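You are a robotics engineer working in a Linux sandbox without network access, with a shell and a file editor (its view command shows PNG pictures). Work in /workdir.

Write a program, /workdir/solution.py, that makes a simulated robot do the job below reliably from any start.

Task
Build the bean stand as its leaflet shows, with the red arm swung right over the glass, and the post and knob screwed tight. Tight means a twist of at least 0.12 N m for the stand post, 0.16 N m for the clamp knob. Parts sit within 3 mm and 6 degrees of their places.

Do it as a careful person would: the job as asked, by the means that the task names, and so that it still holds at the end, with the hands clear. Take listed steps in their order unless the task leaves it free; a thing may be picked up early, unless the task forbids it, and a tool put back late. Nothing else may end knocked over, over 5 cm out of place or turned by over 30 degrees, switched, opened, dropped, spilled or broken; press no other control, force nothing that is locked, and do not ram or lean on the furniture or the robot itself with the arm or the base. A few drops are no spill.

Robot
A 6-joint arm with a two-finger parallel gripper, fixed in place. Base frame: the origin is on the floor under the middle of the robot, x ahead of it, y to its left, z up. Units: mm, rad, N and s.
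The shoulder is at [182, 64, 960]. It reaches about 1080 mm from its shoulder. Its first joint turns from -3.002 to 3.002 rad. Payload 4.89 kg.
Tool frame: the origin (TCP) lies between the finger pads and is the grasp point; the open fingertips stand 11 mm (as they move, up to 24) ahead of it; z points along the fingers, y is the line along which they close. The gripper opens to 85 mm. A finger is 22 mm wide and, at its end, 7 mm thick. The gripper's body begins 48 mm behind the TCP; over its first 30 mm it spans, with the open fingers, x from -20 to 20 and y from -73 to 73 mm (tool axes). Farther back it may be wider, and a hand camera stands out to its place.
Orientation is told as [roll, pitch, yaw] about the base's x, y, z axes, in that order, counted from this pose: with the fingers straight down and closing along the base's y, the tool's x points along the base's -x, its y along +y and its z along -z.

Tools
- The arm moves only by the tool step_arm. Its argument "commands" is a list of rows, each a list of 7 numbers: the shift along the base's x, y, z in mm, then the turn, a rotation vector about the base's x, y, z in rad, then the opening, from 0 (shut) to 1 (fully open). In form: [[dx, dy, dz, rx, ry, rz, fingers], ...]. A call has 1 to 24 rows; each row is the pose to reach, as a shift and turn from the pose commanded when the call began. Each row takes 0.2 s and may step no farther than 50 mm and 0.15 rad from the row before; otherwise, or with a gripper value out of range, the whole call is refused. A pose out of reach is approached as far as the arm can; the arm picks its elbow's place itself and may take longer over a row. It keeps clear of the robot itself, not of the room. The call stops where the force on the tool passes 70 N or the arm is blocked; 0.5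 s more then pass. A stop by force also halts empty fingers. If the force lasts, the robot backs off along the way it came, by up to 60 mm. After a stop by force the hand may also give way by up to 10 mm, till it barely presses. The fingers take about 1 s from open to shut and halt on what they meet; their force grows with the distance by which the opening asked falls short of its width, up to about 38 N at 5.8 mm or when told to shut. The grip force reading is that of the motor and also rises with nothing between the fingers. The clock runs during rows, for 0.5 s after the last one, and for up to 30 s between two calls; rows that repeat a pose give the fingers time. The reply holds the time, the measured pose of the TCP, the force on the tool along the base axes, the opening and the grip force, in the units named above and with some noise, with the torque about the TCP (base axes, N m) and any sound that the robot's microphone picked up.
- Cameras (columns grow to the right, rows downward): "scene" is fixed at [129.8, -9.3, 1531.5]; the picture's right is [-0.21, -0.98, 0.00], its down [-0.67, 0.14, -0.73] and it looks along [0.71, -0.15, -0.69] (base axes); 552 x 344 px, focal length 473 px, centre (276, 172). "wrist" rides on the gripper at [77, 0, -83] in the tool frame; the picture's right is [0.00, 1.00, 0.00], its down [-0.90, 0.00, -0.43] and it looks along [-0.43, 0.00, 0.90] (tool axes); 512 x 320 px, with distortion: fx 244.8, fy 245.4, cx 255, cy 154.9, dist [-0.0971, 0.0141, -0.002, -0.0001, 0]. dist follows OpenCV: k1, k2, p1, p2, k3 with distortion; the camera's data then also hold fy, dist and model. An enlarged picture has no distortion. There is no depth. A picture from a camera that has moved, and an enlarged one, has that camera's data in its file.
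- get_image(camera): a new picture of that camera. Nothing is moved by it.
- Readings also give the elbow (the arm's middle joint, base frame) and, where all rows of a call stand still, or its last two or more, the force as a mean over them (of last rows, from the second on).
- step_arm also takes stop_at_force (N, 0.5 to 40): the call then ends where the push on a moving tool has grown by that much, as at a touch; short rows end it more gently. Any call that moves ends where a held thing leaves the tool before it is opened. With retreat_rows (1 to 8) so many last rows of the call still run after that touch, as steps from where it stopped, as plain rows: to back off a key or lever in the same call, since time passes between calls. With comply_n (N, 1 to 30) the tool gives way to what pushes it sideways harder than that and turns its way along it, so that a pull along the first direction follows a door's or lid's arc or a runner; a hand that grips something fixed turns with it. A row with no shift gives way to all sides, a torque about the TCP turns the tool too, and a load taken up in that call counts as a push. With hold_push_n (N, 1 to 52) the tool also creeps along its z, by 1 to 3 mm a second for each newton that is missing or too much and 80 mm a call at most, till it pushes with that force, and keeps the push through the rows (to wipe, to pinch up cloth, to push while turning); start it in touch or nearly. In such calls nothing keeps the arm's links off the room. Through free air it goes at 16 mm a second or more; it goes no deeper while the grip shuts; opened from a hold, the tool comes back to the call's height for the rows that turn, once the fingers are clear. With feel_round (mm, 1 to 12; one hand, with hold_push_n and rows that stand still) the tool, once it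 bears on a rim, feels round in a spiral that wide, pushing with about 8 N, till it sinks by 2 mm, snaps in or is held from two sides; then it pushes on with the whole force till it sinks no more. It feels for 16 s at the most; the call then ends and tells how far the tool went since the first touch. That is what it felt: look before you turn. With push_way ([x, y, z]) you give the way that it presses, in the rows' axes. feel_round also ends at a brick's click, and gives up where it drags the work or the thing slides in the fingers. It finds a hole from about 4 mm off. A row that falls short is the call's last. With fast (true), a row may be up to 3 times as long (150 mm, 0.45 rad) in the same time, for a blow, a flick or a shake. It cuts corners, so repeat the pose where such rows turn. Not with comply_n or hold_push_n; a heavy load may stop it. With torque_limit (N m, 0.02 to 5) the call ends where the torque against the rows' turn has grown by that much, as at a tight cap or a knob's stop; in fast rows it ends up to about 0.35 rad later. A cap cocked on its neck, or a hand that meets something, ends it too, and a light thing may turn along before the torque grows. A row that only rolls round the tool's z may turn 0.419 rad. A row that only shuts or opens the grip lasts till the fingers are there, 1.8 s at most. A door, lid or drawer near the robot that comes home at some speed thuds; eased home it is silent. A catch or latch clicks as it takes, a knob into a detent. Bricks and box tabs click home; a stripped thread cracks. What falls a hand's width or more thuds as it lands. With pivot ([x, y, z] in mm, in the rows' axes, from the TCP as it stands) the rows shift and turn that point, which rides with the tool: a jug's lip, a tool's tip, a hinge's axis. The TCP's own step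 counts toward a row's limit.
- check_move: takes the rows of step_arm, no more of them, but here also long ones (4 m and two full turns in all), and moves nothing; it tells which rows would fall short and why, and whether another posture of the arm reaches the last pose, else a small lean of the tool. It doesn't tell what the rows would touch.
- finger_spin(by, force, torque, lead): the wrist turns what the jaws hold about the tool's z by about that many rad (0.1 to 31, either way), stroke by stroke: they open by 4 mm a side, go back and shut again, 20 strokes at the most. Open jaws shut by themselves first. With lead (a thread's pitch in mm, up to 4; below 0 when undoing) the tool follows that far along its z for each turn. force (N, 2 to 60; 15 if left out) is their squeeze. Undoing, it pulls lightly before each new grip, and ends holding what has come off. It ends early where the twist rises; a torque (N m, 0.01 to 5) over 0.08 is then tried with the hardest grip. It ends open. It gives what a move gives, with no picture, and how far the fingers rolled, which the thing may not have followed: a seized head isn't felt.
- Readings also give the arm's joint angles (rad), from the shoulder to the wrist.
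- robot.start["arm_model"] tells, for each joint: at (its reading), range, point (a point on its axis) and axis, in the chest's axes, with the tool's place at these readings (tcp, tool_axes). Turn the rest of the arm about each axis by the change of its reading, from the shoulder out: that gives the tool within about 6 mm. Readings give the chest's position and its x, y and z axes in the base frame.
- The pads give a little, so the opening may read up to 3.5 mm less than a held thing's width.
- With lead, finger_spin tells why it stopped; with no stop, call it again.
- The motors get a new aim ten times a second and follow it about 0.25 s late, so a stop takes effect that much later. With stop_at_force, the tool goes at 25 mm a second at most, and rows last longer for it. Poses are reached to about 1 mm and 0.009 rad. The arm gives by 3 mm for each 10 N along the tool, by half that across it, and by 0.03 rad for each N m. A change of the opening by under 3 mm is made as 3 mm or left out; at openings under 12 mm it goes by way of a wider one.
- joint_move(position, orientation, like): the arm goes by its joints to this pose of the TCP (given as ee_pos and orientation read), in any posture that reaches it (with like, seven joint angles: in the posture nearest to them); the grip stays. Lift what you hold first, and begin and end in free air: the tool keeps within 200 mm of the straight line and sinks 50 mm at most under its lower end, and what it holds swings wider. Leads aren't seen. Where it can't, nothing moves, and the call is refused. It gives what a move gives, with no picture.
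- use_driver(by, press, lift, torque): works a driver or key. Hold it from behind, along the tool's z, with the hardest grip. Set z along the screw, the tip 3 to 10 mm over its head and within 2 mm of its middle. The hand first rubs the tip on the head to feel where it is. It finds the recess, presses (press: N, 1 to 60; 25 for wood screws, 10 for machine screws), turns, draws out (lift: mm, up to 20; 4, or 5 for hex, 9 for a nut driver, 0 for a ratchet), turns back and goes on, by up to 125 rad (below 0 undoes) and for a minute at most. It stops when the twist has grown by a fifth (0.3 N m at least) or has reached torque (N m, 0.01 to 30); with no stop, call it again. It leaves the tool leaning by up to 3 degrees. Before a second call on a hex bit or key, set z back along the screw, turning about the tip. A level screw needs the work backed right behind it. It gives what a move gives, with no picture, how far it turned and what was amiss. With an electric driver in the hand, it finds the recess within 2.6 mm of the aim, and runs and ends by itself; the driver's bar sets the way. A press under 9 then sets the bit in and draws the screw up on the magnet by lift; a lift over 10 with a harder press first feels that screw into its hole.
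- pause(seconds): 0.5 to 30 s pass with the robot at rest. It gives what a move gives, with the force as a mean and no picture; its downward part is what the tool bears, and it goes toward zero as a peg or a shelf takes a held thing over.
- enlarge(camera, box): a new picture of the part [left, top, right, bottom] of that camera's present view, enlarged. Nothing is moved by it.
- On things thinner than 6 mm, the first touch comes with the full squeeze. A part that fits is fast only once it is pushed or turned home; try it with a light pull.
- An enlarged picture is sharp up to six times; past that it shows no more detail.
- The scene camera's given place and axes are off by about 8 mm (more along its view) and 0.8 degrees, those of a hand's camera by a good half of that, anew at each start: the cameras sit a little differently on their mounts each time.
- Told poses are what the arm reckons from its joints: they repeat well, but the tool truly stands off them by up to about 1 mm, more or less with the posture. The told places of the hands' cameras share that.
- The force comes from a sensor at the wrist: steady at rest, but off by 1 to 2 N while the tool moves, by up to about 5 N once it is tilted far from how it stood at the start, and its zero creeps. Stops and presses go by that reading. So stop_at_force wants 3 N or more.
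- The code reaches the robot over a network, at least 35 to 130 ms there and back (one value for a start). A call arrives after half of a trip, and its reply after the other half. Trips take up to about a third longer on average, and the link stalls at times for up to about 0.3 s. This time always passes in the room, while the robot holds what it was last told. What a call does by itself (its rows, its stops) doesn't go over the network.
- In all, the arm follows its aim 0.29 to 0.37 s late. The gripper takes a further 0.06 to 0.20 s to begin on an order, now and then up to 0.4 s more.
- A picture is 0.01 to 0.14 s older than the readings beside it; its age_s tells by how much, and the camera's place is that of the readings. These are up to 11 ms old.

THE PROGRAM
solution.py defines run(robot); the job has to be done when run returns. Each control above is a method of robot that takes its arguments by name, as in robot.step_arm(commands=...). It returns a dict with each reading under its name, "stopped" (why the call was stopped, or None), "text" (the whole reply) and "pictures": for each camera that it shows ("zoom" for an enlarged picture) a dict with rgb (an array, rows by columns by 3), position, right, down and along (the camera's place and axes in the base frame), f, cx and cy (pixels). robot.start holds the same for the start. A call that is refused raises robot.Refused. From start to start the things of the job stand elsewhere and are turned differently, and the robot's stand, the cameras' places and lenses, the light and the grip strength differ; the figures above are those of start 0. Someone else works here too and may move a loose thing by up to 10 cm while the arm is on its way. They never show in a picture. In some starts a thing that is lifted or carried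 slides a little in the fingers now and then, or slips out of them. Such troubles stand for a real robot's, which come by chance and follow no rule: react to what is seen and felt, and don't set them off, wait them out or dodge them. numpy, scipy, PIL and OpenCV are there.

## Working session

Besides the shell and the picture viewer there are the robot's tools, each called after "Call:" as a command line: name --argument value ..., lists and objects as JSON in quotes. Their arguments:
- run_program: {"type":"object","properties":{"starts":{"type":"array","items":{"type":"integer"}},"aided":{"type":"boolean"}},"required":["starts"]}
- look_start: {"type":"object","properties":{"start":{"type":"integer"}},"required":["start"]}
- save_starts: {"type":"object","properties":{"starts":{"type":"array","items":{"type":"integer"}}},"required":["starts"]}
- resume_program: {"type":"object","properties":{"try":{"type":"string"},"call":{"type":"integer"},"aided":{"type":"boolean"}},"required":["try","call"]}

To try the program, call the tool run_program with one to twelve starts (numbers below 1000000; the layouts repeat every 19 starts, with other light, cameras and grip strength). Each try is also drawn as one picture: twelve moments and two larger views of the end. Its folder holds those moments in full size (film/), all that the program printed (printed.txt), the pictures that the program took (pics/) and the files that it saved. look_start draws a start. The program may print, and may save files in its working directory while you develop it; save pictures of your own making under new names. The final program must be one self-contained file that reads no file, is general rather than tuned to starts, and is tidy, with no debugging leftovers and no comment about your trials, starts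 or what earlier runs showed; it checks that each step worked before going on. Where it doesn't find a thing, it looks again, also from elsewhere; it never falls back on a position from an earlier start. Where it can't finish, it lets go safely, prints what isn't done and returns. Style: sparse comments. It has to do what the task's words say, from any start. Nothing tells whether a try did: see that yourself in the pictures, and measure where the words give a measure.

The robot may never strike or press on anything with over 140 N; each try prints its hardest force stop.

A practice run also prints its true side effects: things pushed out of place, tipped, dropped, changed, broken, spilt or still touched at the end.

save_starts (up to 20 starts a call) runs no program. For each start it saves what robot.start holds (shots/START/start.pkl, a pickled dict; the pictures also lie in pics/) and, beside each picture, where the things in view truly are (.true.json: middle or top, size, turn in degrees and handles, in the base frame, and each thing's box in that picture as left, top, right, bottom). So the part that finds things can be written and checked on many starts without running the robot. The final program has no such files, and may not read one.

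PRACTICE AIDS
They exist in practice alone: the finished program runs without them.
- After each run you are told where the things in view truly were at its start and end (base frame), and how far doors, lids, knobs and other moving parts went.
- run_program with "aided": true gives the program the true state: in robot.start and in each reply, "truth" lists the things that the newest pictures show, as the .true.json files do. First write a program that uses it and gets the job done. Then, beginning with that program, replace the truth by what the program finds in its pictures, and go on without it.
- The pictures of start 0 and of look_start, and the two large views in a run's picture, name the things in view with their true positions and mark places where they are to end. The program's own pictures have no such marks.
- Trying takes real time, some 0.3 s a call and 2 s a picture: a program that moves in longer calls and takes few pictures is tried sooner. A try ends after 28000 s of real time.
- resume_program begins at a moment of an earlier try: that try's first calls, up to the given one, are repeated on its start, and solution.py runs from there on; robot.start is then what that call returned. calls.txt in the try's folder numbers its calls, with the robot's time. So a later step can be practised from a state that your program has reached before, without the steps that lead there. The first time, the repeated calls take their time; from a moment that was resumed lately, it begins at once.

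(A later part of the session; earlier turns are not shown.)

```bash
cd /workdir; ls; ls dev; wc -l dev/*.py; cat dev/p1_head.py dev/p2_shapes.py
```

```text
__pycache__
dev
pics
runs
shots
solution.py
start0
v
aided_main.py
debug.py
exp1.py
grid.py
lib.py
mini.py
mk.sh
notes.py
p1_head.py
p2_shapes.py
p3_vision.py
p5_motion.py
p7_job.py
sum.sh
t1.py
t2.py
t3.py
t4.py
t5.py
t6.py
t7.py
t8.py
t9.py
   51 dev/aided_main.py
   52 dev/debug.py
   15 dev/exp1.py
   14 dev/grid.py
   51 dev/lib.py
   40 dev/mini.py
   10 dev/notes.py
   91 dev/p1_head.py
  130 dev/p2_shapes.py
  254 dev/p3_vision.py
  176 dev/p5_motion.py
  490 dev/p7_job.py
   10 dev/t1.py
   25 dev/t2.py
   18 dev/t3.py
   48 dev/t4.py
   29 dev/t5.py
   21 dev/t6.py
   17 dev/t7.py
    3 dev/t8.py
   17 dev/t9.py
 1562 total
"""Builds the bean stand: cradle, glass, post, sleeve, arm, knob, hopper, rod and cover."""
import re
from dataclasses import dataclass, field

import cv2
import numpy as np
from scipy import ndimage
from scipy.optimize import least_squares
from scipy.spatial import cKDTree
from scipy.spatial.transform import Rotation

UP = np.array([0.0, 0.0, 1.0])
FINGERS_DOWN = np.diag([-1.0, 1.0, -1.0])
FULL_OPENING = 85.0
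BENCH_GUESS = 730.0

# The wrist camera on its mount: place, and the picture's right, down and along, in tool axes.
LENS_AT = np.array([77.0, 0.0, -84.0])
LENS_AXES = np.array([[0.0, 1.0, 0.0], [-0.9028, 0.0, -0.43], [-0.43, 0.0, 0.9028]])


class Trouble(Exception):
    """A step did not work out."""


class Dropped(Trouble):
    """The held part has left the fingers."""


def spin(rotvec):
    return Rotation.from_rotvec(rotvec).as_matrix()


def unit(v):
    return v / np.maximum(np.linalg.norm(v, axis=-1, keepdims=True), 1e-9)


def heading(angle):
    return np.array([np.cos(angle), np.sin(angle), 0.0])


def wrap(angle):
    return (angle + np.pi) % (2 * np.pi) - np.pi


def apart(a, b):
    """Horizontal distance."""
    return np.linalg.norm(np.asarray(a)[..., :2] - np.asarray(b)[..., :2], axis=-1)


def circle(radius, height=0.0, count=24):
    angle = (np.arange(count) + 0.5) * 2 * np.pi / count
    return np.stack([radius * np.cos(angle), radius * np.sin(angle), np.full(count, height)], -1)


@dataclass
class Frame:
    """A place and three axes (columns)."""
    at: np.ndarray
    axes: np.ndarray = field(default_factory=lambda: np.eye(3))

    def outer(self, points):
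        return np.asarray(points) @ self.axes.T + self.at

    def inner(self, points):
        return (np.asarray(points) - self.at) @ self.axes

    def __matmul__(self, other):
        return Frame(self.outer(other.at), self.axes @ other.axes)

    def inverse(self):
        return Frame(-self.at @ self.axes, self.axes.T)

    @property
    def yaw(self):
        return np.arctan2(self.axes[1, 0], self.axes[0, 0])


def upright(at, yaw=0.0):
    return Frame(np.array(at, float), spin(UP * yaw))


def tool_frame(pose):
    """A pose is x, y, z, yaw and the tilt about the line along which the fingers close."""
    return Frame(np.array(pose[:3], float), spin(UP * pose[3]) @ spin([0, pose[4], 0]) @ FINGERS_DOWN)


def tip_reach(opening):
    """How far the fingertips stand ahead of the TCP."""
    return np.sqrt(57.0 ** 2 - (opening / 2 - 5.5) ** 2) - 32.4


# ---------------------------------------------------------------- shapes of the parts

class Turned:
    """A round body: its (radius, height) section, the corners that show as circles, and rolled rims."""

    GRAIN = 4.0

    def __init__(self, section, circles, x=0.0, skip=None, beads=()):
        self.section, self.circles, self.skip, self.beads = np.array(section, float), circles, skip, beads
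        self.centre = np.array([x, 0.0, 0.0])
        self.radius, self.height = self.section.max(0)
        size = np.ceil(self.section.max(0) * self.GRAIN).astype(int) + 4
        solid = np.zeros(size[::-1], np.uint8)
        cv2.fillPoly(solid, [np.round(self.section * self.GRAIN).astype(np.int32)], 1)
        self.solid = cv2.erode(solid, np.ones((3, 3), np.uint8)).astype(bool)

    def holds(self, points):
        row = np.round(points[..., 2] * self.GRAIN).astype(int)
        col = np.round(apart(points, self.centre) * self.GRAIN).astype(int)
        rows, cols = self.solid.shape
        return self.solid[np.clip(row, 0, rows - 1), np.minimum(col, cols - 1)] & (row > 0)

    def edges(self, eye):
        """Points and tangents of the circles and of the outline seen from the eye."""
        points, tangents = [], []
        for radius, height in self.circles:
            ring = circle(radius, height, int(24 + 2.4 * radius))
            if self.skip:
                ring = ring[~self.skip(ring)]
            points.append(ring + self.centre)
            tangents.append(unit(np.cross(UP, ring)))
        view = eye - self.centre
        for radius, height, thickness in self.beads:
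            ring = circle(radius, height, int(24 + 2.4 * radius))
            along = unit(np.cross(UP, ring))
            for side in (-0.5, 0.5):
                points.append(ring + self.centre + side * thickness * unit(np.cross(along, view - ring)))
                tangents.append(along)
        for (r0, h0), (r1, h1) in zip(self.section[:-1], self.section[1:]):
            if h1 - h0 < 5 or r0 == 0:
                continue
            cosine = (r0 + (r1 - r0) / (h1 - h0) * (view[2] - h0)) / max(np.hypot(*view[:2]), 1e-6)
            if abs(cosine) > 0.8:
                continue
            for side in (-1, 1):
                out = heading(np.arctan2(view[1], view[0]) + side * np.arccos(cosine))
                foot, top = out * r0 + UP * h0, out * r1 + UP * h1
                line = np.linspace(foot, top, int((h1 - h0) / 2.5) + 3)[1:-1]
                points.append(line + self.centre)
                tangents.append(np.tile(unit(top - foot), (len(line), 1)))
        return np.vstack(points), np.vstack(tangents)

    def cover(self):
        """Points that span the body from above."""
        rings = [circle(r, self.section[self.section[:, 0] >= r - 1e-6, 1].max(), int(8 + 3 * r))
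                 for r in np.linspace(0, self.radius, int(self.radius / 2) + 2)]
        return np.vstack(rings) + self.centre


class Slab:
    """A box that lies on z = 0, with the edges of its top that are of use."""

    def __init__(self, x0, x1, half_width, height, ends):
        self.low, self.high = np.array([x0, -half_width, 0.0]), np.array([x1, half_width, height])
        self.height = height
        corners = np.array([[x0, -half_width, height], [x1, -half_width, height],
                            [x1, half_width, height], [x0, half_width, height]], float)
        sides = [(corners[i], corners[(i + 1) % 4]) for i in range(0, 4, 1 if ends else 2)]
        lines = [np.linspace(a, b, 20)[2:-2] for a, b in sides]
        self.points = np.vstack(lines)
        self.tangents = np.vstack([np.tile(unit(line[-1] - line[0]), (len(line), 1)) for line in lines])

    def holds(self, points):
        return np.all((points > self.low + 0.3) & (points < self.high - 0.3), axis=-1)

    def edges(self, eye):
        return self.points, self.tangents

    def cover(self):
        x, y = np.meshgrid(*(np.arange(self.low[i], self.high[i] + 0.1, 2.0) for i in (0, 1)))
        return np.stack([x.ravel(), y.ravel(), np.full(x.size, self.height)], -1)


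class Shape:
    def __init__(self, *bodies, clear=False):
        self.bodies, self.clear = bodies, clear
        self.height = max(body.height for body in bodies)
        self.cover = np.vstack([body.cover() for body in bodies])

    def hides(self, points, eye):
        steps = np.concatenate([np.arange(0.7, 8, 0.7), np.arange(8, 110, 2.0)])
        rays = points[:, None] + unit(eye - points)[:, None] * steps[:, None]
        return np.any([body.holds(rays).any(1) for body in self.bodies], axis=0)

    def edges(self, eye):
        points, tangents = (np.vstack(x) for x in zip(*(body.edges(eye) for body in self.bodies)))
        seen = np.ones(len(points), bool) if self.clear else ~self.hides(points, eye)
        return points[seen], tangents[seen]


SPAN = 100.0  # from the post's axis to the glass's
PLATE_TOP = 14.0
SHAPES = {
    "base": Shape(Turned([(29.9, 0), (33.3, 0), (33.3, 18.7), (31, 18.7), (29.9, 17.6)],
                         [(33.3, 18.7), (29.9, 17.6)], x=SPAN),
                  Turned([(0, 13), (3.9, 13), (3.9, 22.1), (3, 23.2), (0, 23.2)], [(3, 23.2), (3.9, 22.1)]),
                  Slab(-40, 150, 50, PLATE_TOP, ends=True)),
    "cradle": Shape(Turned([(0, 0), (28.9, 0), (28.9, 24), (26.3, 24), (25.55, 23.3), (25.55, 3), (0, 3)],
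                           [(28.9, 24), (25.55, 23.3), (28.8, 0.6)])),
    "glass": Shape(Turned([(0, 0), (23.5, 0), (27.6, 63.5), (29, 65), (28.2, 66), (0, 66)],
                          [(26.8, 63.8), (23.35, 0)], beads=[(28.15, 65.05, 1.9)]), clear=True),
    "post": Shape(Turned([(0, 0), (9.95, 0), (9.95, 70.8), (6, 70.8), (6, 119.8), (3.9, 121), (3.9, 131), (3, 132.2),
                          (0, 132.2)], [(9.95, 0), (9.95, 11.1), (9.95, 12.25), (9.95, 70.6), (6, 119.8), (3, 132.2)])),
    "sleeve": Shape(Turned([(6.45, 0), (10.9, 0), (10.9, 30), (7.3, 30), (6.45, 29.2)],
                           [(10.9, 30), (6.45, 29.2), (10.9, 0.4)])),
    "arm": Shape(Turned([(6.4, 0), (12.95, 0), (12.95, 22), (6.4, 22)], [(12.95, 22), (6.4, 22)]),
                 Turned([(13.1, 0), (18.95, 0), (18.95, 14), (14.1, 14), (13.1, 13)], [(18.95, 14), (13.1, 13)],
                        x=SPAN, skip=lambda p: (p[:, 0] < -15) & (np.abs(p[:, 1]) < 8)),
                 Slab(11, 82, 7, 14, ends=False)),
    "knob": Shape(Turned([(0, 0), (8, 0), (8, 4.3), (17.7, 4.3), (17.7, 19.4), (15.7, 21.3), (0, 21.3)],
                         [(15.7, 21.3), (17.6, 19.4), (17.7, 4.3)])),
    "hopper": Shape(Turned([(8, 0), (12.5, 0), (12.5, 30), (17, 30), (17, 34), (28, 50.4), (28, 85), (24.6, 85),
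                            (24.6, 51), (13, 34), (8, 34)], [(27.95, 85), (24.6, 84.8), (28, 50.4)])),
    "rod": Shape(Turned([(0, 0), (7.7, 0), (7.7, 11.8), (11.5, 11.8), (11.5, 15.8), (6, 15.8), (6, 103.3), (4.3, 105),
                         (0, 105)], [(11.5, 15.8), (11.4, 11.8), (6, 103.3), (4.3, 105)])),
    "cover": Shape(Turned([(6.85, 0), (23.5, 0), (23.5, 6.2), (28.45, 6.2), (28.45, 10.1), (11.8, 10.1), (11.8, 24),
                           (6.85, 24)], [(28.45, 10.1), (28.4, 6.2), (11.8, 24), (6.85, 24)])),
}
```

```bash
cd /workdir; cat dev/p3_vision.py
```

```text
# ---------------------------------------------------------------- pictures

EDGE_NOISE = 0.5


class Mount:
    """Where the wrist camera truly sits, against its told place: a shift and a turn in its own axes."""

    def __init__(self):
        self.error = np.zeros(6)

    def true(self, told):
        return told @ Frame(self.error[:3], spin(self.error[3:]))


class Picture:
    def __init__(self, data, mount, opening=FULL_OPENING):
        self.mount, self.opening = mount, opening
        self.rgb = np.asarray(data["rgb"], np.float32)
        self.size = np.array(self.rgb.shape[1::-1])
        self.focal = np.array([data["f"], data.get("fy", data["f"])], float)
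        self.centre = np.array([data["cx"], data["cy"]], float)
        self.dist = data.get("dist")
        axes = np.array([data["right"], data["down"], data["along"]], float).T
        self.told = Frame(np.array(data["position"], float), Rotation.from_matrix(axes).as_matrix())
        self.tool = self.told @ Frame(LENS_AT, Rotation.from_matrix(LENS_AXES.T).as_matrix()).inverse()
        self.smooth = cv2.GaussianBlur(self.rgb, (0, 0), 0.6 if self.dist is not None else 1.0)
        self.fields = {}

    @property
    def lens(self):
        return self.mount.true(self.told)

    def pixels(self, points, lens=None):
        q = (lens or self.lens).inner(points)
        xy = np.clip(q[..., :2] / np.maximum(q[..., 2:], 1.0), -1.7, 1.7)
        if self.dist is not None:
            k1, k2, p1, p2, k3 = self.dist
            x, y = xy[..., 0], xy[..., 1]
            r2 = x * x + y * y
            radial = 1 + r2 * (k1 + r2 * (k2 + r2 * k3))
            xy = np.stack([x * radial + 2 * p1 * x * y + p2 * (r2 + 2 * x * x),
                           y * radial + p1 * (r2 + 2 * y * y) + 2 * p2 * x * y], -1)
        return xy * self.focal + self.centre

    def scale(self, point):
        """Pixels to a millimetre at that point."""
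        return self.focal[0] / max(self.lens.inner(point)[2], 1.0)

    def shows(self, points, margin=3):
        """Which points lie in the picture and are not hidden by the fingers."""
        uv = self.pixels(points)
        inside = np.all((uv > margin) & (uv < self.size - 1 - margin), axis=-1)
        eye = self.tool.inner(self.lens.at)
        ray = self.tool.inner(points) - eye
        inside &= self.lens.inner(points)[..., 2] > 20
        for low, high in hand_blocks(self.opening):
            with np.errstate(divide="ignore", invalid="ignore"):
                a, b = (low - eye) / ray, (high - eye) / ray
            inside &= np.minimum(a, b).max(-1) > np.minimum(np.maximum(a, b).min(-1), 1.0)
        return inside

    def edge_field(self, blur):
        """The colour gradient's outer product, levelled so that faint and strong edges count much alike."""
        if blur not in self.fields:
            light = cv2.blur(self.smooth.mean(2), (9, 9))[..., None] + 60
            dx, dy = (cv2.Sobel(self.smooth, -1, *way, scale=0.125) / light for way in ((1, 0), (0, 1)))
            product = np.stack([(dx * dx).sum(2), (dx * dy).sum(2), (dy * dy).sum(2)], -1)
            product /= (product[..., 0] + product[..., 2])[..., None] + 0.035 ** 2
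            self.fields[blur] = cv2.GaussianBlur(product, (0, 0), blur)
        return self.fields[blur]

    def colours(self, uv, image=None):
        flat = uv.reshape(-1, uv.shape[-2], 2).astype(np.float32)
        image = self.smooth if image is None else image
        found = cv2.remap(image, flat, None, cv2.INTER_LINEAR, borderMode=cv2.BORDER_REPLICATE)
        return found.reshape(uv.shape[:-1] + image.shape[2:])


def hand_blocks(opening):
    """Boxes in tool axes that enclose the fingers, their links and the palm."""
    half, tip = opening / 2, tip_reach(opening)
    blocks = [([-21, -45, -110], [21, 45, -46])]
    for x, y0, y1, z0, z1 in [(12, half - 0.5, half + 16, tip - 40, tip + 1.5),
                              (21, half / 2 - 3, half + 34, -100, tip - 45),
                              (17, half - 6, half + 30, tip - 50, tip - 33)]:
        blocks += [([-x, y0, z0], [x, y1, z1]), ([-x, -y1, z0], [x, -y0, z1])]
    return [(np.array(low, float), np.array(high, float)) for low, high in blocks]


@dataclass
class Match:
    """Points of a part's edges, and where a picture shows them."""
    picture: Picture
    points: np.ndarray
    found: np.ndarray
    normals: np.ndarray
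    weights: np.ndarray

    def misses(self, frame, lens=None):
        """How far, in mm, the edges of a part at that frame lie from those seen."""
        off = self.picture.pixels(frame.outer(self.points), lens) - self.found
        return (off * self.normals).sum(1) / self.picture.scale(frame.at)


def outline(picture, shape, frame, others=()):
    """The edges of a part that the picture can show: points in the part, pixels and their normals."""
    eye = picture.lens.at
    points, tangents = shape.edges(frame.inner(eye))
    world = frame.outer(points)
    keep = picture.shows(world)
    for other, where in others:
        keep &= ~other.hides(where.inner(world), where.inner(eye))
    points, tangents = points[keep], tangents[keep]
    uv = picture.pixels(frame.outer(points))
    along = unit(picture.pixels(frame.outer(points + 0.2 * tangents)) - uv)
    return points, uv, along[:, ::-1] * [1, -1]


def edge_profiles(picture, uv, normals, reach):
    """The contrast across each edge point, at half-pixel steps to either side."""
    steps = np.arange(-np.ceil(reach) - 0.5, np.ceil(reach) + 0.6, 0.5)
    across = uv[:, None] + normals[:, None] * steps[:, None]
    side = normals[:, None, ::-1] * [1, -1]
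    values = sum(picture.colours(across + side * k) for k in (-1.5, 0.0, 1.5)) / 3
    slope = np.linalg.norm(values[:, 2:] - values[:, :-2], axis=-1)
    return steps[1:-1], slope / (values.mean((1, 2))[:, None] + 60)


def match_edges(picture, shape, frame, reach_mm, others=()):
    points, uv, normals = outline(picture, shape, frame, others)
    if len(points) < 12:
        raise Trouble("the part is out of view")
    reach = max(reach_mm * picture.scale(frame.at), 1.5)
    steps, contrast = edge_profiles(picture, uv, normals, reach)
    before, here, after = contrast[:, :-2], contrast[:, 1:-1], contrast[:, 2:]
    merit = np.where((here >= before) & (here > after), np.minimum(here, 0.15), 0)
    merit = merit * np.exp(-1.5 * (steps[1:-1] / reach) ** 2)
    best = (np.arange(len(points)), merit.argmax(1))
    bend = np.minimum(before[best] - 2 * here[best] + after[best], -1e-9)
    offset = steps[1:-1][best[1]] + np.clip(0.25 * (before[best] - after[best]) / bend, -0.5, 0.5)
    weights = np.clip((here[best] - 0.012) / 0.035, 0, 1) * (merit[best] > 0)
    return Match(picture, points, uv + normals * offset[:, None], normals, weights)


def moved(frame, change, axes=np.eye(3)):
    """The frame shifted and turned about its own origin, both given in those axes."""
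    return Frame(frame.at + axes @ change[:3], spin(axes @ change[3:]) @ frame.axes)


def edge_support(picture, uv, normals, blur):
    """How strongly, from 0 to 1, the picture shows an edge at those pixels and across those normals."""
    xx, xy, yy = np.moveaxis(picture.colours(uv, picture.edge_field(blur)), -1, 0)
    nx, ny = normals[..., 0], normals[..., 1]
    return np.maximum((xx - yy) * (nx * nx - ny * ny) + 4 * xy * nx * ny, 0)


def combinations(*ticks):
    return np.stack(np.meshgrid(*ticks, indexing="ij"), -1).reshape(-1, len(ticks)).astype(float)


def search(picture, shape, frame, changes, step, others=(), pivot=None, costs=0.0):
    """The frame, after that one of the changes (shift and turn, in the pivot's axes) that suits the picture best."""
    points, _, normals = outline(picture, shape, frame, others)
    if len(points) < 12:
        raise Trouble("the part is out of view")
    pivot = pivot or Frame(frame.at)
    points = pivot.inner(frame.outer(points))
    turns = spin(changes[:, 3:])
    uv = picture.pixels(pivot.outer(points @ turns.transpose(0, 2, 1) + changes[:, None, :3]))
    blur = round(max(0.6 * step * picture.scale(frame.at), 0.5), 1)
    best = np.argmax(edge_support(picture, uv, normals, blur).mean(1) - costs)
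    return pivot @ Frame(changes[best, :3], turns[best]) @ pivot.inverse() @ frame


def slide_onto(picture, shape, frame, reach_mm, others=()):
    """The level shift, within reach, that lays the part's edges best on those of the picture."""
    for reach, step in ((reach_mm, 0.7), (0.75, 0.25)):
        ticks = np.arange(-reach, reach + 0.01, step)
        frame = search(picture, shape, frame, combinations(ticks, ticks, 0, 0, 0, 0), step, others)
    return frame


def robust_solve(misses, x, weights, softness, rounds):
    """Gauss-Newton that discounts misses beyond the softness; x is in units of its own doubt."""
    for _ in range(rounds):
        miss = misses(x)
        slopes = np.array([misses(x + d) - miss for d in 0.01 * np.eye(len(x))]).T / 0.01
        w = weights / (1 + (miss / softness) ** 2) ** 2 / EDGE_NOISE ** 2
        x = x - np.linalg.solve(slopes.T @ (slopes * w[:, None]) + np.eye(len(x)), slopes.T @ (w * miss) + x)
    return x


def fit_part(pictures, shape, frame, doubt, reaches=(1.5, 0.8, 0.5), axes=np.eye(3), others=()):
    """Fits a part's frame to pictures. doubt: how far it may be off in each of its six ways.

    Returns the frame, the share of its edges that the pictures bear out, and the matches.
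    """
    doubt = np.array(doubt, float)
    free = np.flatnonzero(doubt)

    def at(x):
        change = np.zeros(6)
        change[free] = x * doubt[free]
        return moved(frame, change, axes)

    x = np.zeros(len(free))
    for reach in reaches:
        matches = [match_edges(p, shape, at(x), reach, others) for p in pictures]
        weights = np.concatenate([m.weights for m in matches])
        x = robust_solve(lambda y: np.concatenate([m.misses(at(y)) for m in matches]), x, weights, 0.6 * reach, 3)
    close = [np.abs(m.misses(at(x))) < max(0.3, 0.7 / m.picture.scale(frame.at)) for m in matches]
    return at(x), float(np.mean(weights * np.concatenate(close))), matches


def calibrate(mount, sightings, bench):
    """Finds the camera's mounting error and the bench's height from round parts seen from many poses.

    sightings: for each part, its name, rough frame and pictures. Returns the height and the scatter.
    """
    places = [frame.at[:2].copy() for _, frame, _ in sightings]
    for slide, reaches in ((9.0, (1.5, 0.8)), (2.0, (0.8, 0.5))):
        found = []
        for index, (name, _, pictures) in enumerate(sightings):
            for picture in pictures:
                try:
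                    frame = slide_onto(picture, SHAPES[name], upright([*places[index], bench]), slide)
                    _, share, (match,) = fit_part([picture], SHAPES[name], frame, [2, 2, slide, 0, 0, 0], reaches)
                except Trouble:
                    continue
                if share > 0.45:
                    found.append((index, match))
        if len(found) < 6:
            raise Trouble("too few sightings to calibrate the camera")

        doubt = np.array([5.0] * 3 + [0.01] * 3 + [10.0] * (1 + 2 * len(places)))
        start = np.concatenate([np.zeros(6), [bench], *places])

        def misses(x):
            values = start + x * doubt
            mount.error = values[:6]
            frames = [upright([*xy, values[6]]) for xy in values[7:].reshape(-1, 2)]
            return np.concatenate([match.misses(frames[index]) for index, match in found])

        x = np.concatenate([mount.error, np.zeros(len(doubt) - 6)]) / doubt
        weights = np.concatenate([match.weights for _, match in found])
        for softness in (slide * 2, slide / 2, 1.0, 0.6):
            x = robust_solve(misses, x, weights, softness, 2)
        scatter = float(np.median(np.abs(misses(x))[weights > 0.5]))
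        values = start + x * doubt
        bench, places = values[6], list(values[7:].reshape(-1, 2))
    return bench, scatter
```

```bash
cd /workdir; cat dev/p5_motion.py
```

```text
# ---------------------------------------------------------------- the arm and the room

class Linkage:
    """The arm's reach, from its model."""

    def __init__(self, start):
        model = start["arm_model"]
        point = np.array(model["point"]) + start["chest position"]
        axis = np.array(model["axis"])
        tcp = np.array(model["tcp"]) + start["chest position"]

        def gap(i, j):
            return np.linalg.norm(np.cross(point[j] - point[i], axis[i]))

        self.pivot = np.array([*point[0][:2], point[1][2]])
        self.length = gap(1, 3) + gap(3, 4)
        self.sideways = (point[6] - point[0]) @ axis[1]
        self.wrist = abs((point[6] - point[4]) @ axis[5])
        self.hand = abs((tcp - point[5]) @ axis[6])
        self.roll_limit = min(np.abs(model["range"][6]))

    def bearing(self, point):
        """The first joint's angle with the wrist over that point."""
        out = np.asarray(point)[:2] - self.pivot[:2]
        return np.arctan2(out[1], out[0]) - np.arcsin(min(self.sideways / np.hypot(*out), 1.0))

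    def spare(self, pose):
        """The length left before the elbow is straight; below zero the pose is not to be had."""
        tool = tool_frame(pose)
        centre = tool.outer([0, 0, -self.hand])
        bearing = self.bearing(centre)
        across = heading(bearing + np.pi / 2)
        link = unit(np.cross(across, tool.axes[:, 2]))
        out = centre + self.wrist * link - self.pivot
        stretch = np.linalg.norm(out - (out @ across) * across)
        roll = np.arctan2(np.cross(across, tool.axes[:, 1]) @ tool.axes[:, 2], across @ tool.axes[:, 1])
        roll = bearing - pose[3] + wrap(roll - bearing + pose[3])
        if abs(roll) > self.roll_limit - 0.1 or stretch < 0.4 * self.length:
            return -1.0
        return self.length - 3.0 - stretch

    def drawn_in(self, pose, by):
        return pose - [*(unit(pose[:2] - self.pivot[:2]) * by), 0, 0, 0]

    def within_reach(self, pose):
        """The pose, drawn in toward the robot as far as the reach demands."""
        for _ in range(4):
            spare = self.spare(pose)
            if spare >= 0:
                break
            pose = self.drawn_in(pose, 0.5 - 1.1 * spare)
        return pose


def hand_points(opening):
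    """Points on the outside of the gripper, its camera and the wrist, in tool axes."""
    half, tip = opening / 2, tip_reach(opening)
    boxes = [(-20, 20, 0, 72, -100, -60), (-20, 20, 0, 45, -60, -48), (-20, 20, half, min(half + 42, 75), -60, tip - 55),
             (-16, 16, half, half + 31, tip - 55, tip - 38), (-11, 11, half, half + 14, tip - 38, tip - 7),
             (-11, 11, half, half + 7, tip - 7, tip), (64, 104, 0, 23, -122, -85), (38, 64, 0, 15, -130, -108),
             (-58, -34, 0, 19, -125, -84)]
    points = [circle(radius, z) for radius, z in ((38, -100), (40, -140), (42, -180), (60, -200), (60, -290))]
    for box in boxes:
        ticks = [np.linspace(a, b, int((b - a) / 9) + 2) for a, b in np.reshape(box, (3, 2))]
        block = np.stack(np.meshgrid(*ticks, indexing="ij"), -1)
        outer = np.ones(block.shape[:3], bool)
        outer[1:-1, 1:-1, :-1] = False
        points += [block[outer], block[outer] * [1, -1, 1]]
    return np.vstack(points)


class Relief:
    """The height of whatever stands on the bench, grown by several margins."""

    CELL, CORNER, CELLS = 2.0, np.array([100.0, -800.0]), (600, 800)
    MARGINS = (0, 3, 6, 10, 15, 22)

    def __init__(self, tops, bench):
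        self.bench = bench
        height = np.full(self.CELLS, -1e3, np.float32)
        np.maximum.at(height, self.cells(tops), tops[:, 2])
        self.grown = []
        for margin in self.MARGINS:
            size = 2 * int(np.ceil(margin / self.CELL)) + 3
            disc = cv2.getStructuringElement(cv2.MORPH_ELLIPSE, (size, size))
            self.grown.append(np.maximum(cv2.dilate(height, disc) + 0.7 * margin, bench + 1))

    def cells(self, points):
        index = np.round((points[:, :2] - self.CORNER) / self.CELL).astype(int)
        return tuple(np.clip(index, 0, np.array(self.CELLS) - 1).T)

    def clearance(self, points):
        """The widest margin that all the points keep; below zero, they would strike something."""
        cells = self.cells(points)
        room = -1
        for margin, grown in zip(self.MARGINS, self.grown):
            if np.any(points[:, 2] < grown[cells]):
                break
            room = margin
        return room

    def rise(self, points):
        """How far the points have to be raised to keep the widest margin."""
        return float(np.max(np.maximum(self.grown[-1][self.cells(points)], self.bench + 12) - points[:, 2]))


class Hand:
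    """Moves the tool through absolute poses, and keeps track of the pose that was commanded."""

    def __init__(self, robot):
        self.robot, self.linkage = robot, Linkage(robot.start)
        self.reading = robot.start
        self.order = self.opening / FULL_OPENING
        self.pose = np.zeros(5)
        self.adopt()

    @property
    def opening(self):
        return min(float(self.reading["grip_width"]), FULL_OPENING)

    @property
    def measured(self):
        turn = Rotation.from_euler("xyz", self.reading["orientation"]).as_matrix()
        return Frame(np.array(self.reading["ee_pos"], float), turn @ FINGERS_DOWN)

    def adopt(self):
        """Takes the measured pose for the commanded one."""
        self.aim = self.measured
        _, tilt, yaw = self.reading["orientation"]
        joints = self.reading["joint angles"]
        near = joints[0] - joints[-1]
        self.pose = np.array([*self.aim.at, near + wrap(yaw - near), tilt])

    def follow(self, poses, **options):
        """Runs through the poses, one to a row. Returns whether the last was reached unhindered."""
        for first in range(0, len(poses), 22):
            part = poses[first:first + 22]
            rows = []
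            for pose in part:
                frame = tool_frame(pose)
                turn = Rotation.from_matrix(frame.axes @ self.aim.axes.T).as_rotvec()
                rows.append([*map(float, frame.at - self.aim.at), *map(float, turn), float(self.order)])
            self.reading = self.robot.step_arm(commands=rows, **options)
            self.pose, self.aim = np.array(part[-1]), tool_frame(part[-1])
            text = self.reading["text"]
            if self.reading["stopped"] or "stopped in row" in text or "out of reach" in text:
                self.adopt()
                if "left the tool" in text:
                    raise Dropped("the part slipped out of the fingers")
                return False
        return True

    def line(self, start, end, step, turn=0.125):
        """Poses from start to end, eased at both ends and at most step mm and turn rad apart."""
        way = np.asarray(end, float) - start
        rows = max(np.linalg.norm(way[:3]) / step, np.hypot(*way[3:]) / turn)
        count = int(np.ceil(rows + 1.5)) if rows > 1 else 1
        pace = np.minimum(np.minimum(np.arange(1, count + 1), np.arange(count, 0, -1)) / 2, 1.0)
        pace = pace if pace.sum() >= rows else np.ones(count)
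        return list(start + np.outer(np.cumsum(pace) / pace.sum(), way))

    def go(self, *stops, step=40.0, **options):
        poses = [self.pose]
        for stop in stops:
            if not np.allclose(poses[-1], stop, atol=1e-3):
                poses += self.line(poses[-1], stop, step)
        return self.follow(poses[1:] + poses[-1:], **options)

    def raised(self, height):
        return self.pose + [0, 0, height, 0, 0]

    def grip(self, opening):
        self.order = float(np.clip(opening / FULL_OPENING, 0, 1))
        self.follow([self.pose] * 3)
```

```bash
cd /workdir; sed -n 1,250p dev/p7_job.py
```

```text
# ---------------------------------------------------------------- the job

@dataclass
class Grasp:
    width: float   # between the pads
    tips: float    # height of the fingertips over the part's foot
    depth: float   # from the fingertips to the middle of the contact
    x: float = 0.0  # along the part
    shut: float = 0.0  # the opening asked for


GRASPS = {
    "cradle": Grasp(58, 8.5, 8), "glass": Grasp(57, 47, 18, shut=52), "post": Grasp(12, 82, 18),
    "sleeve": Grasp(21.5, 8, 11), "arm": Grasp(14, 3.5, 5, x=50), "knob": Grasp(35.7, 5, 7),
    "hopper": Grasp(56, 58, 13), "rod": Grasp(12, 76, 14), "cover": Grasp(23.5, 12.5, 5.5),
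}


POST_BY_ITS_BODY = Grasp(20, 63.5, 4)
ARM_BY_ITS_RING = Grasp(38, 2, 6, x=SPAN)


@dataclass
class Seat:
    on: str        # the part that takes it
    x: float       # where along that part
    height: float  # of its foot over that part's foot, when home
    entry: float   # how far above home it first meets anything
    turns: float = 0.0  # of its thread


SEATS = {
    "cradle": Seat("base", SPAN, 14.2, 5), "glass": Seat("cradle", 0, 4.2, 20),
    "post": Seat("base", 0, 14.3, 9.5, turns=3), "sleeve": Seat("post", 0, 71.2, 61),
    "arm": Seat("post", 0, 101.2, 31), "knob": Seat("post", 0, 122.8, 9.5, turns=6),
    "hopper": Seat("arm", SPAN, -16.0, 30), "rod": Seat("hopper", 0, 22.0, 12), "cover": Seat("hopper", 0, 78.8, 49),
}
THREAD_PITCH = 1.25
SNUG, FIRM = 0.11, 0.25
TIGHT = {"post": 0.12, "knob": 0.16}


def in_hand(grasp, tilt, flip=False):
    """A part's frame in the tool's, when it is taken upright with the tool tilted so."""
    height = grasp.tips + grasp.depth * np.cos(tilt) + 8 * abs(np.sin(tilt))
    axes = tool_frame([0, 0, 0, 0, tilt]).axes.T @ spin(UP * np.pi * flip)
    contact = np.array([0, 0, tip_reach(grasp.width) - grasp.depth])
    return Frame(contact - axes @ [grasp.x, 0, height], axes)


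def pose_for(hold, foot, yaw):
    """The pose that stands a held part upright with its foot at that point."""
    axis = FINGERS_DOWN @ hold.axes[:, 2]
    pose = np.array([0, 0, 0, yaw, -np.arctan2(axis[0], axis[2])])
    pose[:3] = foot - tool_frame(pose).outer(hold.at)
    return pose


class Job:
    def __init__(self, robot):
        self.robot, self.hand, self.mount = robot, Hand(robot), Mount()
        self.linkage = self.hand.linkage
        self.lens_data = robot.start["pictures"]["wrist"]
        self.bench = BENCH_GUESS
        self.frames = {}
        self.fixtures = np.empty((0, 3))
        self.held, self.hold = None, None
        self.done = []

    # ---- looking

    def view(self):
        data = self.robot.get_image(camera="wrist")["pictures"]["wrist"]
        return Picture(data, self.mount, self.hand.opening)

    def expected_view(self, tool, opening):
        """The picture's geometry with the tool at that frame."""
        lens = tool @ Frame(LENS_AT, LENS_AXES.T)
        data = dict(self.lens_data, position=lens.at, right=lens.axes[:, 0], down=lens.axes[:, 1],
                    along=lens.axes[:, 2])
        return Picture(data, self.mount, opening)

    def close_up(self, points, margin=5.0):
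        """An enlarged picture that takes in these points."""
        whole = self.expected_view(self.hand.measured, self.hand.opening)
        uv = np.clip(whole.pixels(points), 0, whole.size)
        half = (uv.max(0) - uv.min(0)) / 2 + margin * whole.scale(points.mean(0)) + 2
        half = whole.size / 2 * np.clip((2 * half / whole.size).max(), 1 / 6, 0.98)
        middle = np.clip((uv.max(0) + uv.min(0)) / 2, half + 1, whole.size - half - 1)
        box = [int(v) for v in (*(middle - half), *(middle + half))]
        data = self.robot.enlarge(camera="wrist", box=box)["pictures"]["zoom"]
        return Picture(data, self.mount, self.hand.opening)

    def picture_of(self, shape, frame, margin=5.0, shift=0.0):
        """An enlarged picture of a part, with room for it to have shifted so."""
        whole = self.expected_view(self.hand.measured, self.hand.opening)
        points = frame.outer(outline(whole, shape, frame)[0])
        if len(points) < 12:
            raise Trouble("the part is out of view")
        return self.close_up(np.vstack([points, points + shift]), margin)

    def screens(self, name, tool):
        """The other parts that may hide some of this one."""
        near = [(SHAPES[other], frame) for other, frame in self.frames.items()
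                if other not in (name, self.held) and not SHAPES[other].clear
                and name in self.frames and apart(frame.at, self.frames[name].at) < 200]
        if self.held not in (None, name):
            near.append((SHAPES[self.held], tool @ self.hold))
        return near

    def measure(self, name, slide=4.0):
        """Fits a standing part in an enlarged picture, and notes its frame."""
        shape, frame = SHAPES[name], self.frames[name]
        picture = self.picture_of(shape, frame, slide + 3)
        others = self.screens(name, picture.tool)
        frame = slide_onto(picture, shape, frame, slide, others)
        lean = 0.03 if name in self.done and name in ("arm", "hopper", "rod", "cover") else 0.0
        doubt = [2, 2, 1.5 if name in self.done else 0.3, lean, lean, 0.03 * (name in ("base", "arm"))]
        frame, share, _ = fit_part([picture], shape, frame, doubt, others=others)
        note("measure", name, picture, shape, frame, share, others, np.degrees(frame.axes[:2, 2]), frame.at - self.frames[name].at)
        if share < 0.3:
            raise Trouble(f"the {name} is not where it was expected")
        if name == "base":
            for other in self.done:
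                self.frames[other] = frame @ self.frames["base"].inverse() @ self.frames[other]
        self.frames[name] = frame
        return frame

    def measure_hold(self):
        """Sees how the held part sits in the fingers."""
        shape, grasp = SHAPES[self.held], GRASPS[self.held]
        tool = self.hand.measured
        frame = tool @ self.hold
        play = max(frame.at[2] + shape.height - tool.outer(UP * tip_reach(grasp.width))[2], 3.0)
        picture = self.picture_of(shape, frame, 7.0, -UP * play)
        tool = picture.tool
        contact = Frame(tool.outer(UP * (tip_reach(grasp.width) - grasp.depth)), spin(UP * self.hand.pose[3]))
        slides = combinations(np.arange(-3, 3.1), 0, -np.arange(-3, play + 1), 0, np.arange(-8, 9) * 0.025, 0)
        costs = np.minimum(np.abs(slides), 12) @ [0.01, 0, 0.004, 0, 0.6, 0]
        frame = search(picture, shape, tool @ self.hold, slides, 1.0, pivot=contact, costs=costs)
        frame, share, _ = fit_part([picture], shape, frame, [1, 0.4, 1, 0.004, 0.02, 0.004], axes=tool.axes)
        hold = tool.inverse() @ frame
        note("hold", self.held, picture, shape, frame, share, (), hold.at - self.hold.at,
             np.degrees(Rotation.from_matrix(hold.axes @ self.hold.axes.T).as_rotvec()))
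        if share < 0.25:
            raise Trouble(f"the {self.held} is not seen in the fingers")
        self.hold = hold
        return frame

    # ---- planning

    def relief(self, without=(), astray=False):
        """astray: each loose part also counts wherever someone may have moved it."""
        tops = [self.fixtures]
        for name, frame in self.frames.items():
            if name not in without and name != self.held:
                tops.append(frame.outer(SHAPES[name].cover))
                if astray and name not in ("base", "post", "rod", *self.done):
                    top = tops[-1][:, 2].max()
                    tops += [circle(r, top, 2 * r) + frame.at * [1, 1, 0] for r in (40, 70, 100)]
        return Relief(np.vstack(tops), self.bench)

    def carried(self):
        """Points on the hand and under what it holds, in tool axes."""
        points = hand_points(self.hand.opening)
        if self.held:
            points = np.vstack([points, self.hold.outer(SHAPES[self.held].cover[::5] * [1, 1, 0])])
        return points

    def route(self, start, goal, step):
        """Poses that lead to the goal over everything on the way, but no higher than that needs."""
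        smeared, relief, points = self.relief(astray=True), self.relief(), self.carried()
        best = (np.inf, None)
        for tuck in (0, 50, 110, 180):
            level = self.bench
            for _ in range(6):
                ends = [np.array([*pose[:2], max(pose[2], level), *pose[3:]]) for pose in (start, goal)]
                corners = [start, ends[0], *(self.linkage.drawn_in(end, tuck) for end in ends if tuck), ends[1], goal]
                legs = [[self.linkage.within_reach(pose) for pose in self.hand.line(a, b, 12.0, 0.07)]
                        for a, b in zip(corners[:-1], corners[1:])]
                across = [pose for leg in [legs[0][-1:], *legs[1:-1]] for pose in leg]
                rises = np.array([smeared.rise(tool_frame(pose).outer(points)) for pose in across])
                if rises.max() < 1:
                    break
                level = max(pose[2] + rise for pose, rise in zip(across, rises) if rise >= 1)
            else:
                continue
            bent = [pose for leg, end in ((legs[0], start), (legs[-1], goal)) for pose in leg if apart(pose, end) > 2]
            cost = max(level - min(start[2], goal[2]), 0) + 0.6 * tuck
            if cost < best[0] and all(relief.clearance(tool_frame(pose).outer(points)) > 0 for pose in bent):
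                best = (cost, corners)
            if best[0] < 0.6 * tuck + 90:
                break
        if best[1] is None:
            raise Trouble("no way within reach")
        return [self.linkage.within_reach(pose) for a, b in zip(best[1][:-1], best[1][1:])
                if not np.allclose(a, b, atol=0.01) for pose in self.hand.line(a, b, step)] + [goal] * 2

    def travel(self, goal):
        if not self.hand.follow(self.route(self.hand.pose, goal, 32.0 if self.held else 42.0)):
            raise Trouble("the arm was stopped on its way")
        if np.linalg.norm(self.hand.measured.at - goal[:3]) > 1.0:
            self.hand.adopt()
            self.hand.go(goal)

    def choose_yaw(self, relief, hold, foot, opening, rise, yaws=None, sweep=(0.0,), sight=None):
        """The best yaw for having a part, held so, at that foot: its cost and itself."""
        points = hand_points(opening)
        bearing = self.linkage.bearing(foot)
        if yaws is None:
            yaws = bearing + np.arange(-22, 23) * 0.13
        else:
            yaws = [bearing + wrap(yaw - bearing) for yaw in yaws]
        best = (np.inf, None)
        for yaw in yaws:
            poses = [pose_for(hold, foot, yaw + turn) for turn in sweep]
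            spare = min(self.linkage.spare(pose + [0, 0, up, 0, 0]) for pose in poses for up in (0, rise))
            if spare < 0:
                continue
            room = min(relief.clearance(tool_frame(pose).outer(points)) for pose in poses)
            if room < 0:
                continue
            cost = 60 / (room + 2) + 40 / (spare + 4) + 0.5 * abs(yaw - bearing)
            if cost < best[0] and sight is not None:
                eye = tool_frame(poses[0] + [0, 0, rise, 0, 0]).outer(LENS_AT)
                cost += 3 * (relief.rise(np.linspace(sight, eye, 30)[8:]) > 15)
            best = min(best, (cost, yaw), key=lambda choice: choice[0])
        return best

    def home(self, name):
        """The frame at which a part is to end."""
        seat = SEATS[name]
        under = self.frames[seat.on]
        foot = under.outer([seat.x, 0, seat.height])
        return upright(foot, self.frames["base"].yaw) if name == "arm" else Frame(foot, under.axes)

    def mouth(self, name):
        """Where the part's foot first meets anything on its way home."""
        if name == "cover":
            return self.frames["rod"].outer(UP * SHAPES["rod"].height)
        return self.home(name).outer(UP * SEATS[name].entry)

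    def hover(self, name):
        """How far above home the part is clear of all that it goes into."""
        return 75.0 if name == "rod" else SEATS[name].entry + 15

    def look_height(self, name):
        grasp = GRASPS[name]
        return SHAPES[name].height - grasp.tips + 45
```

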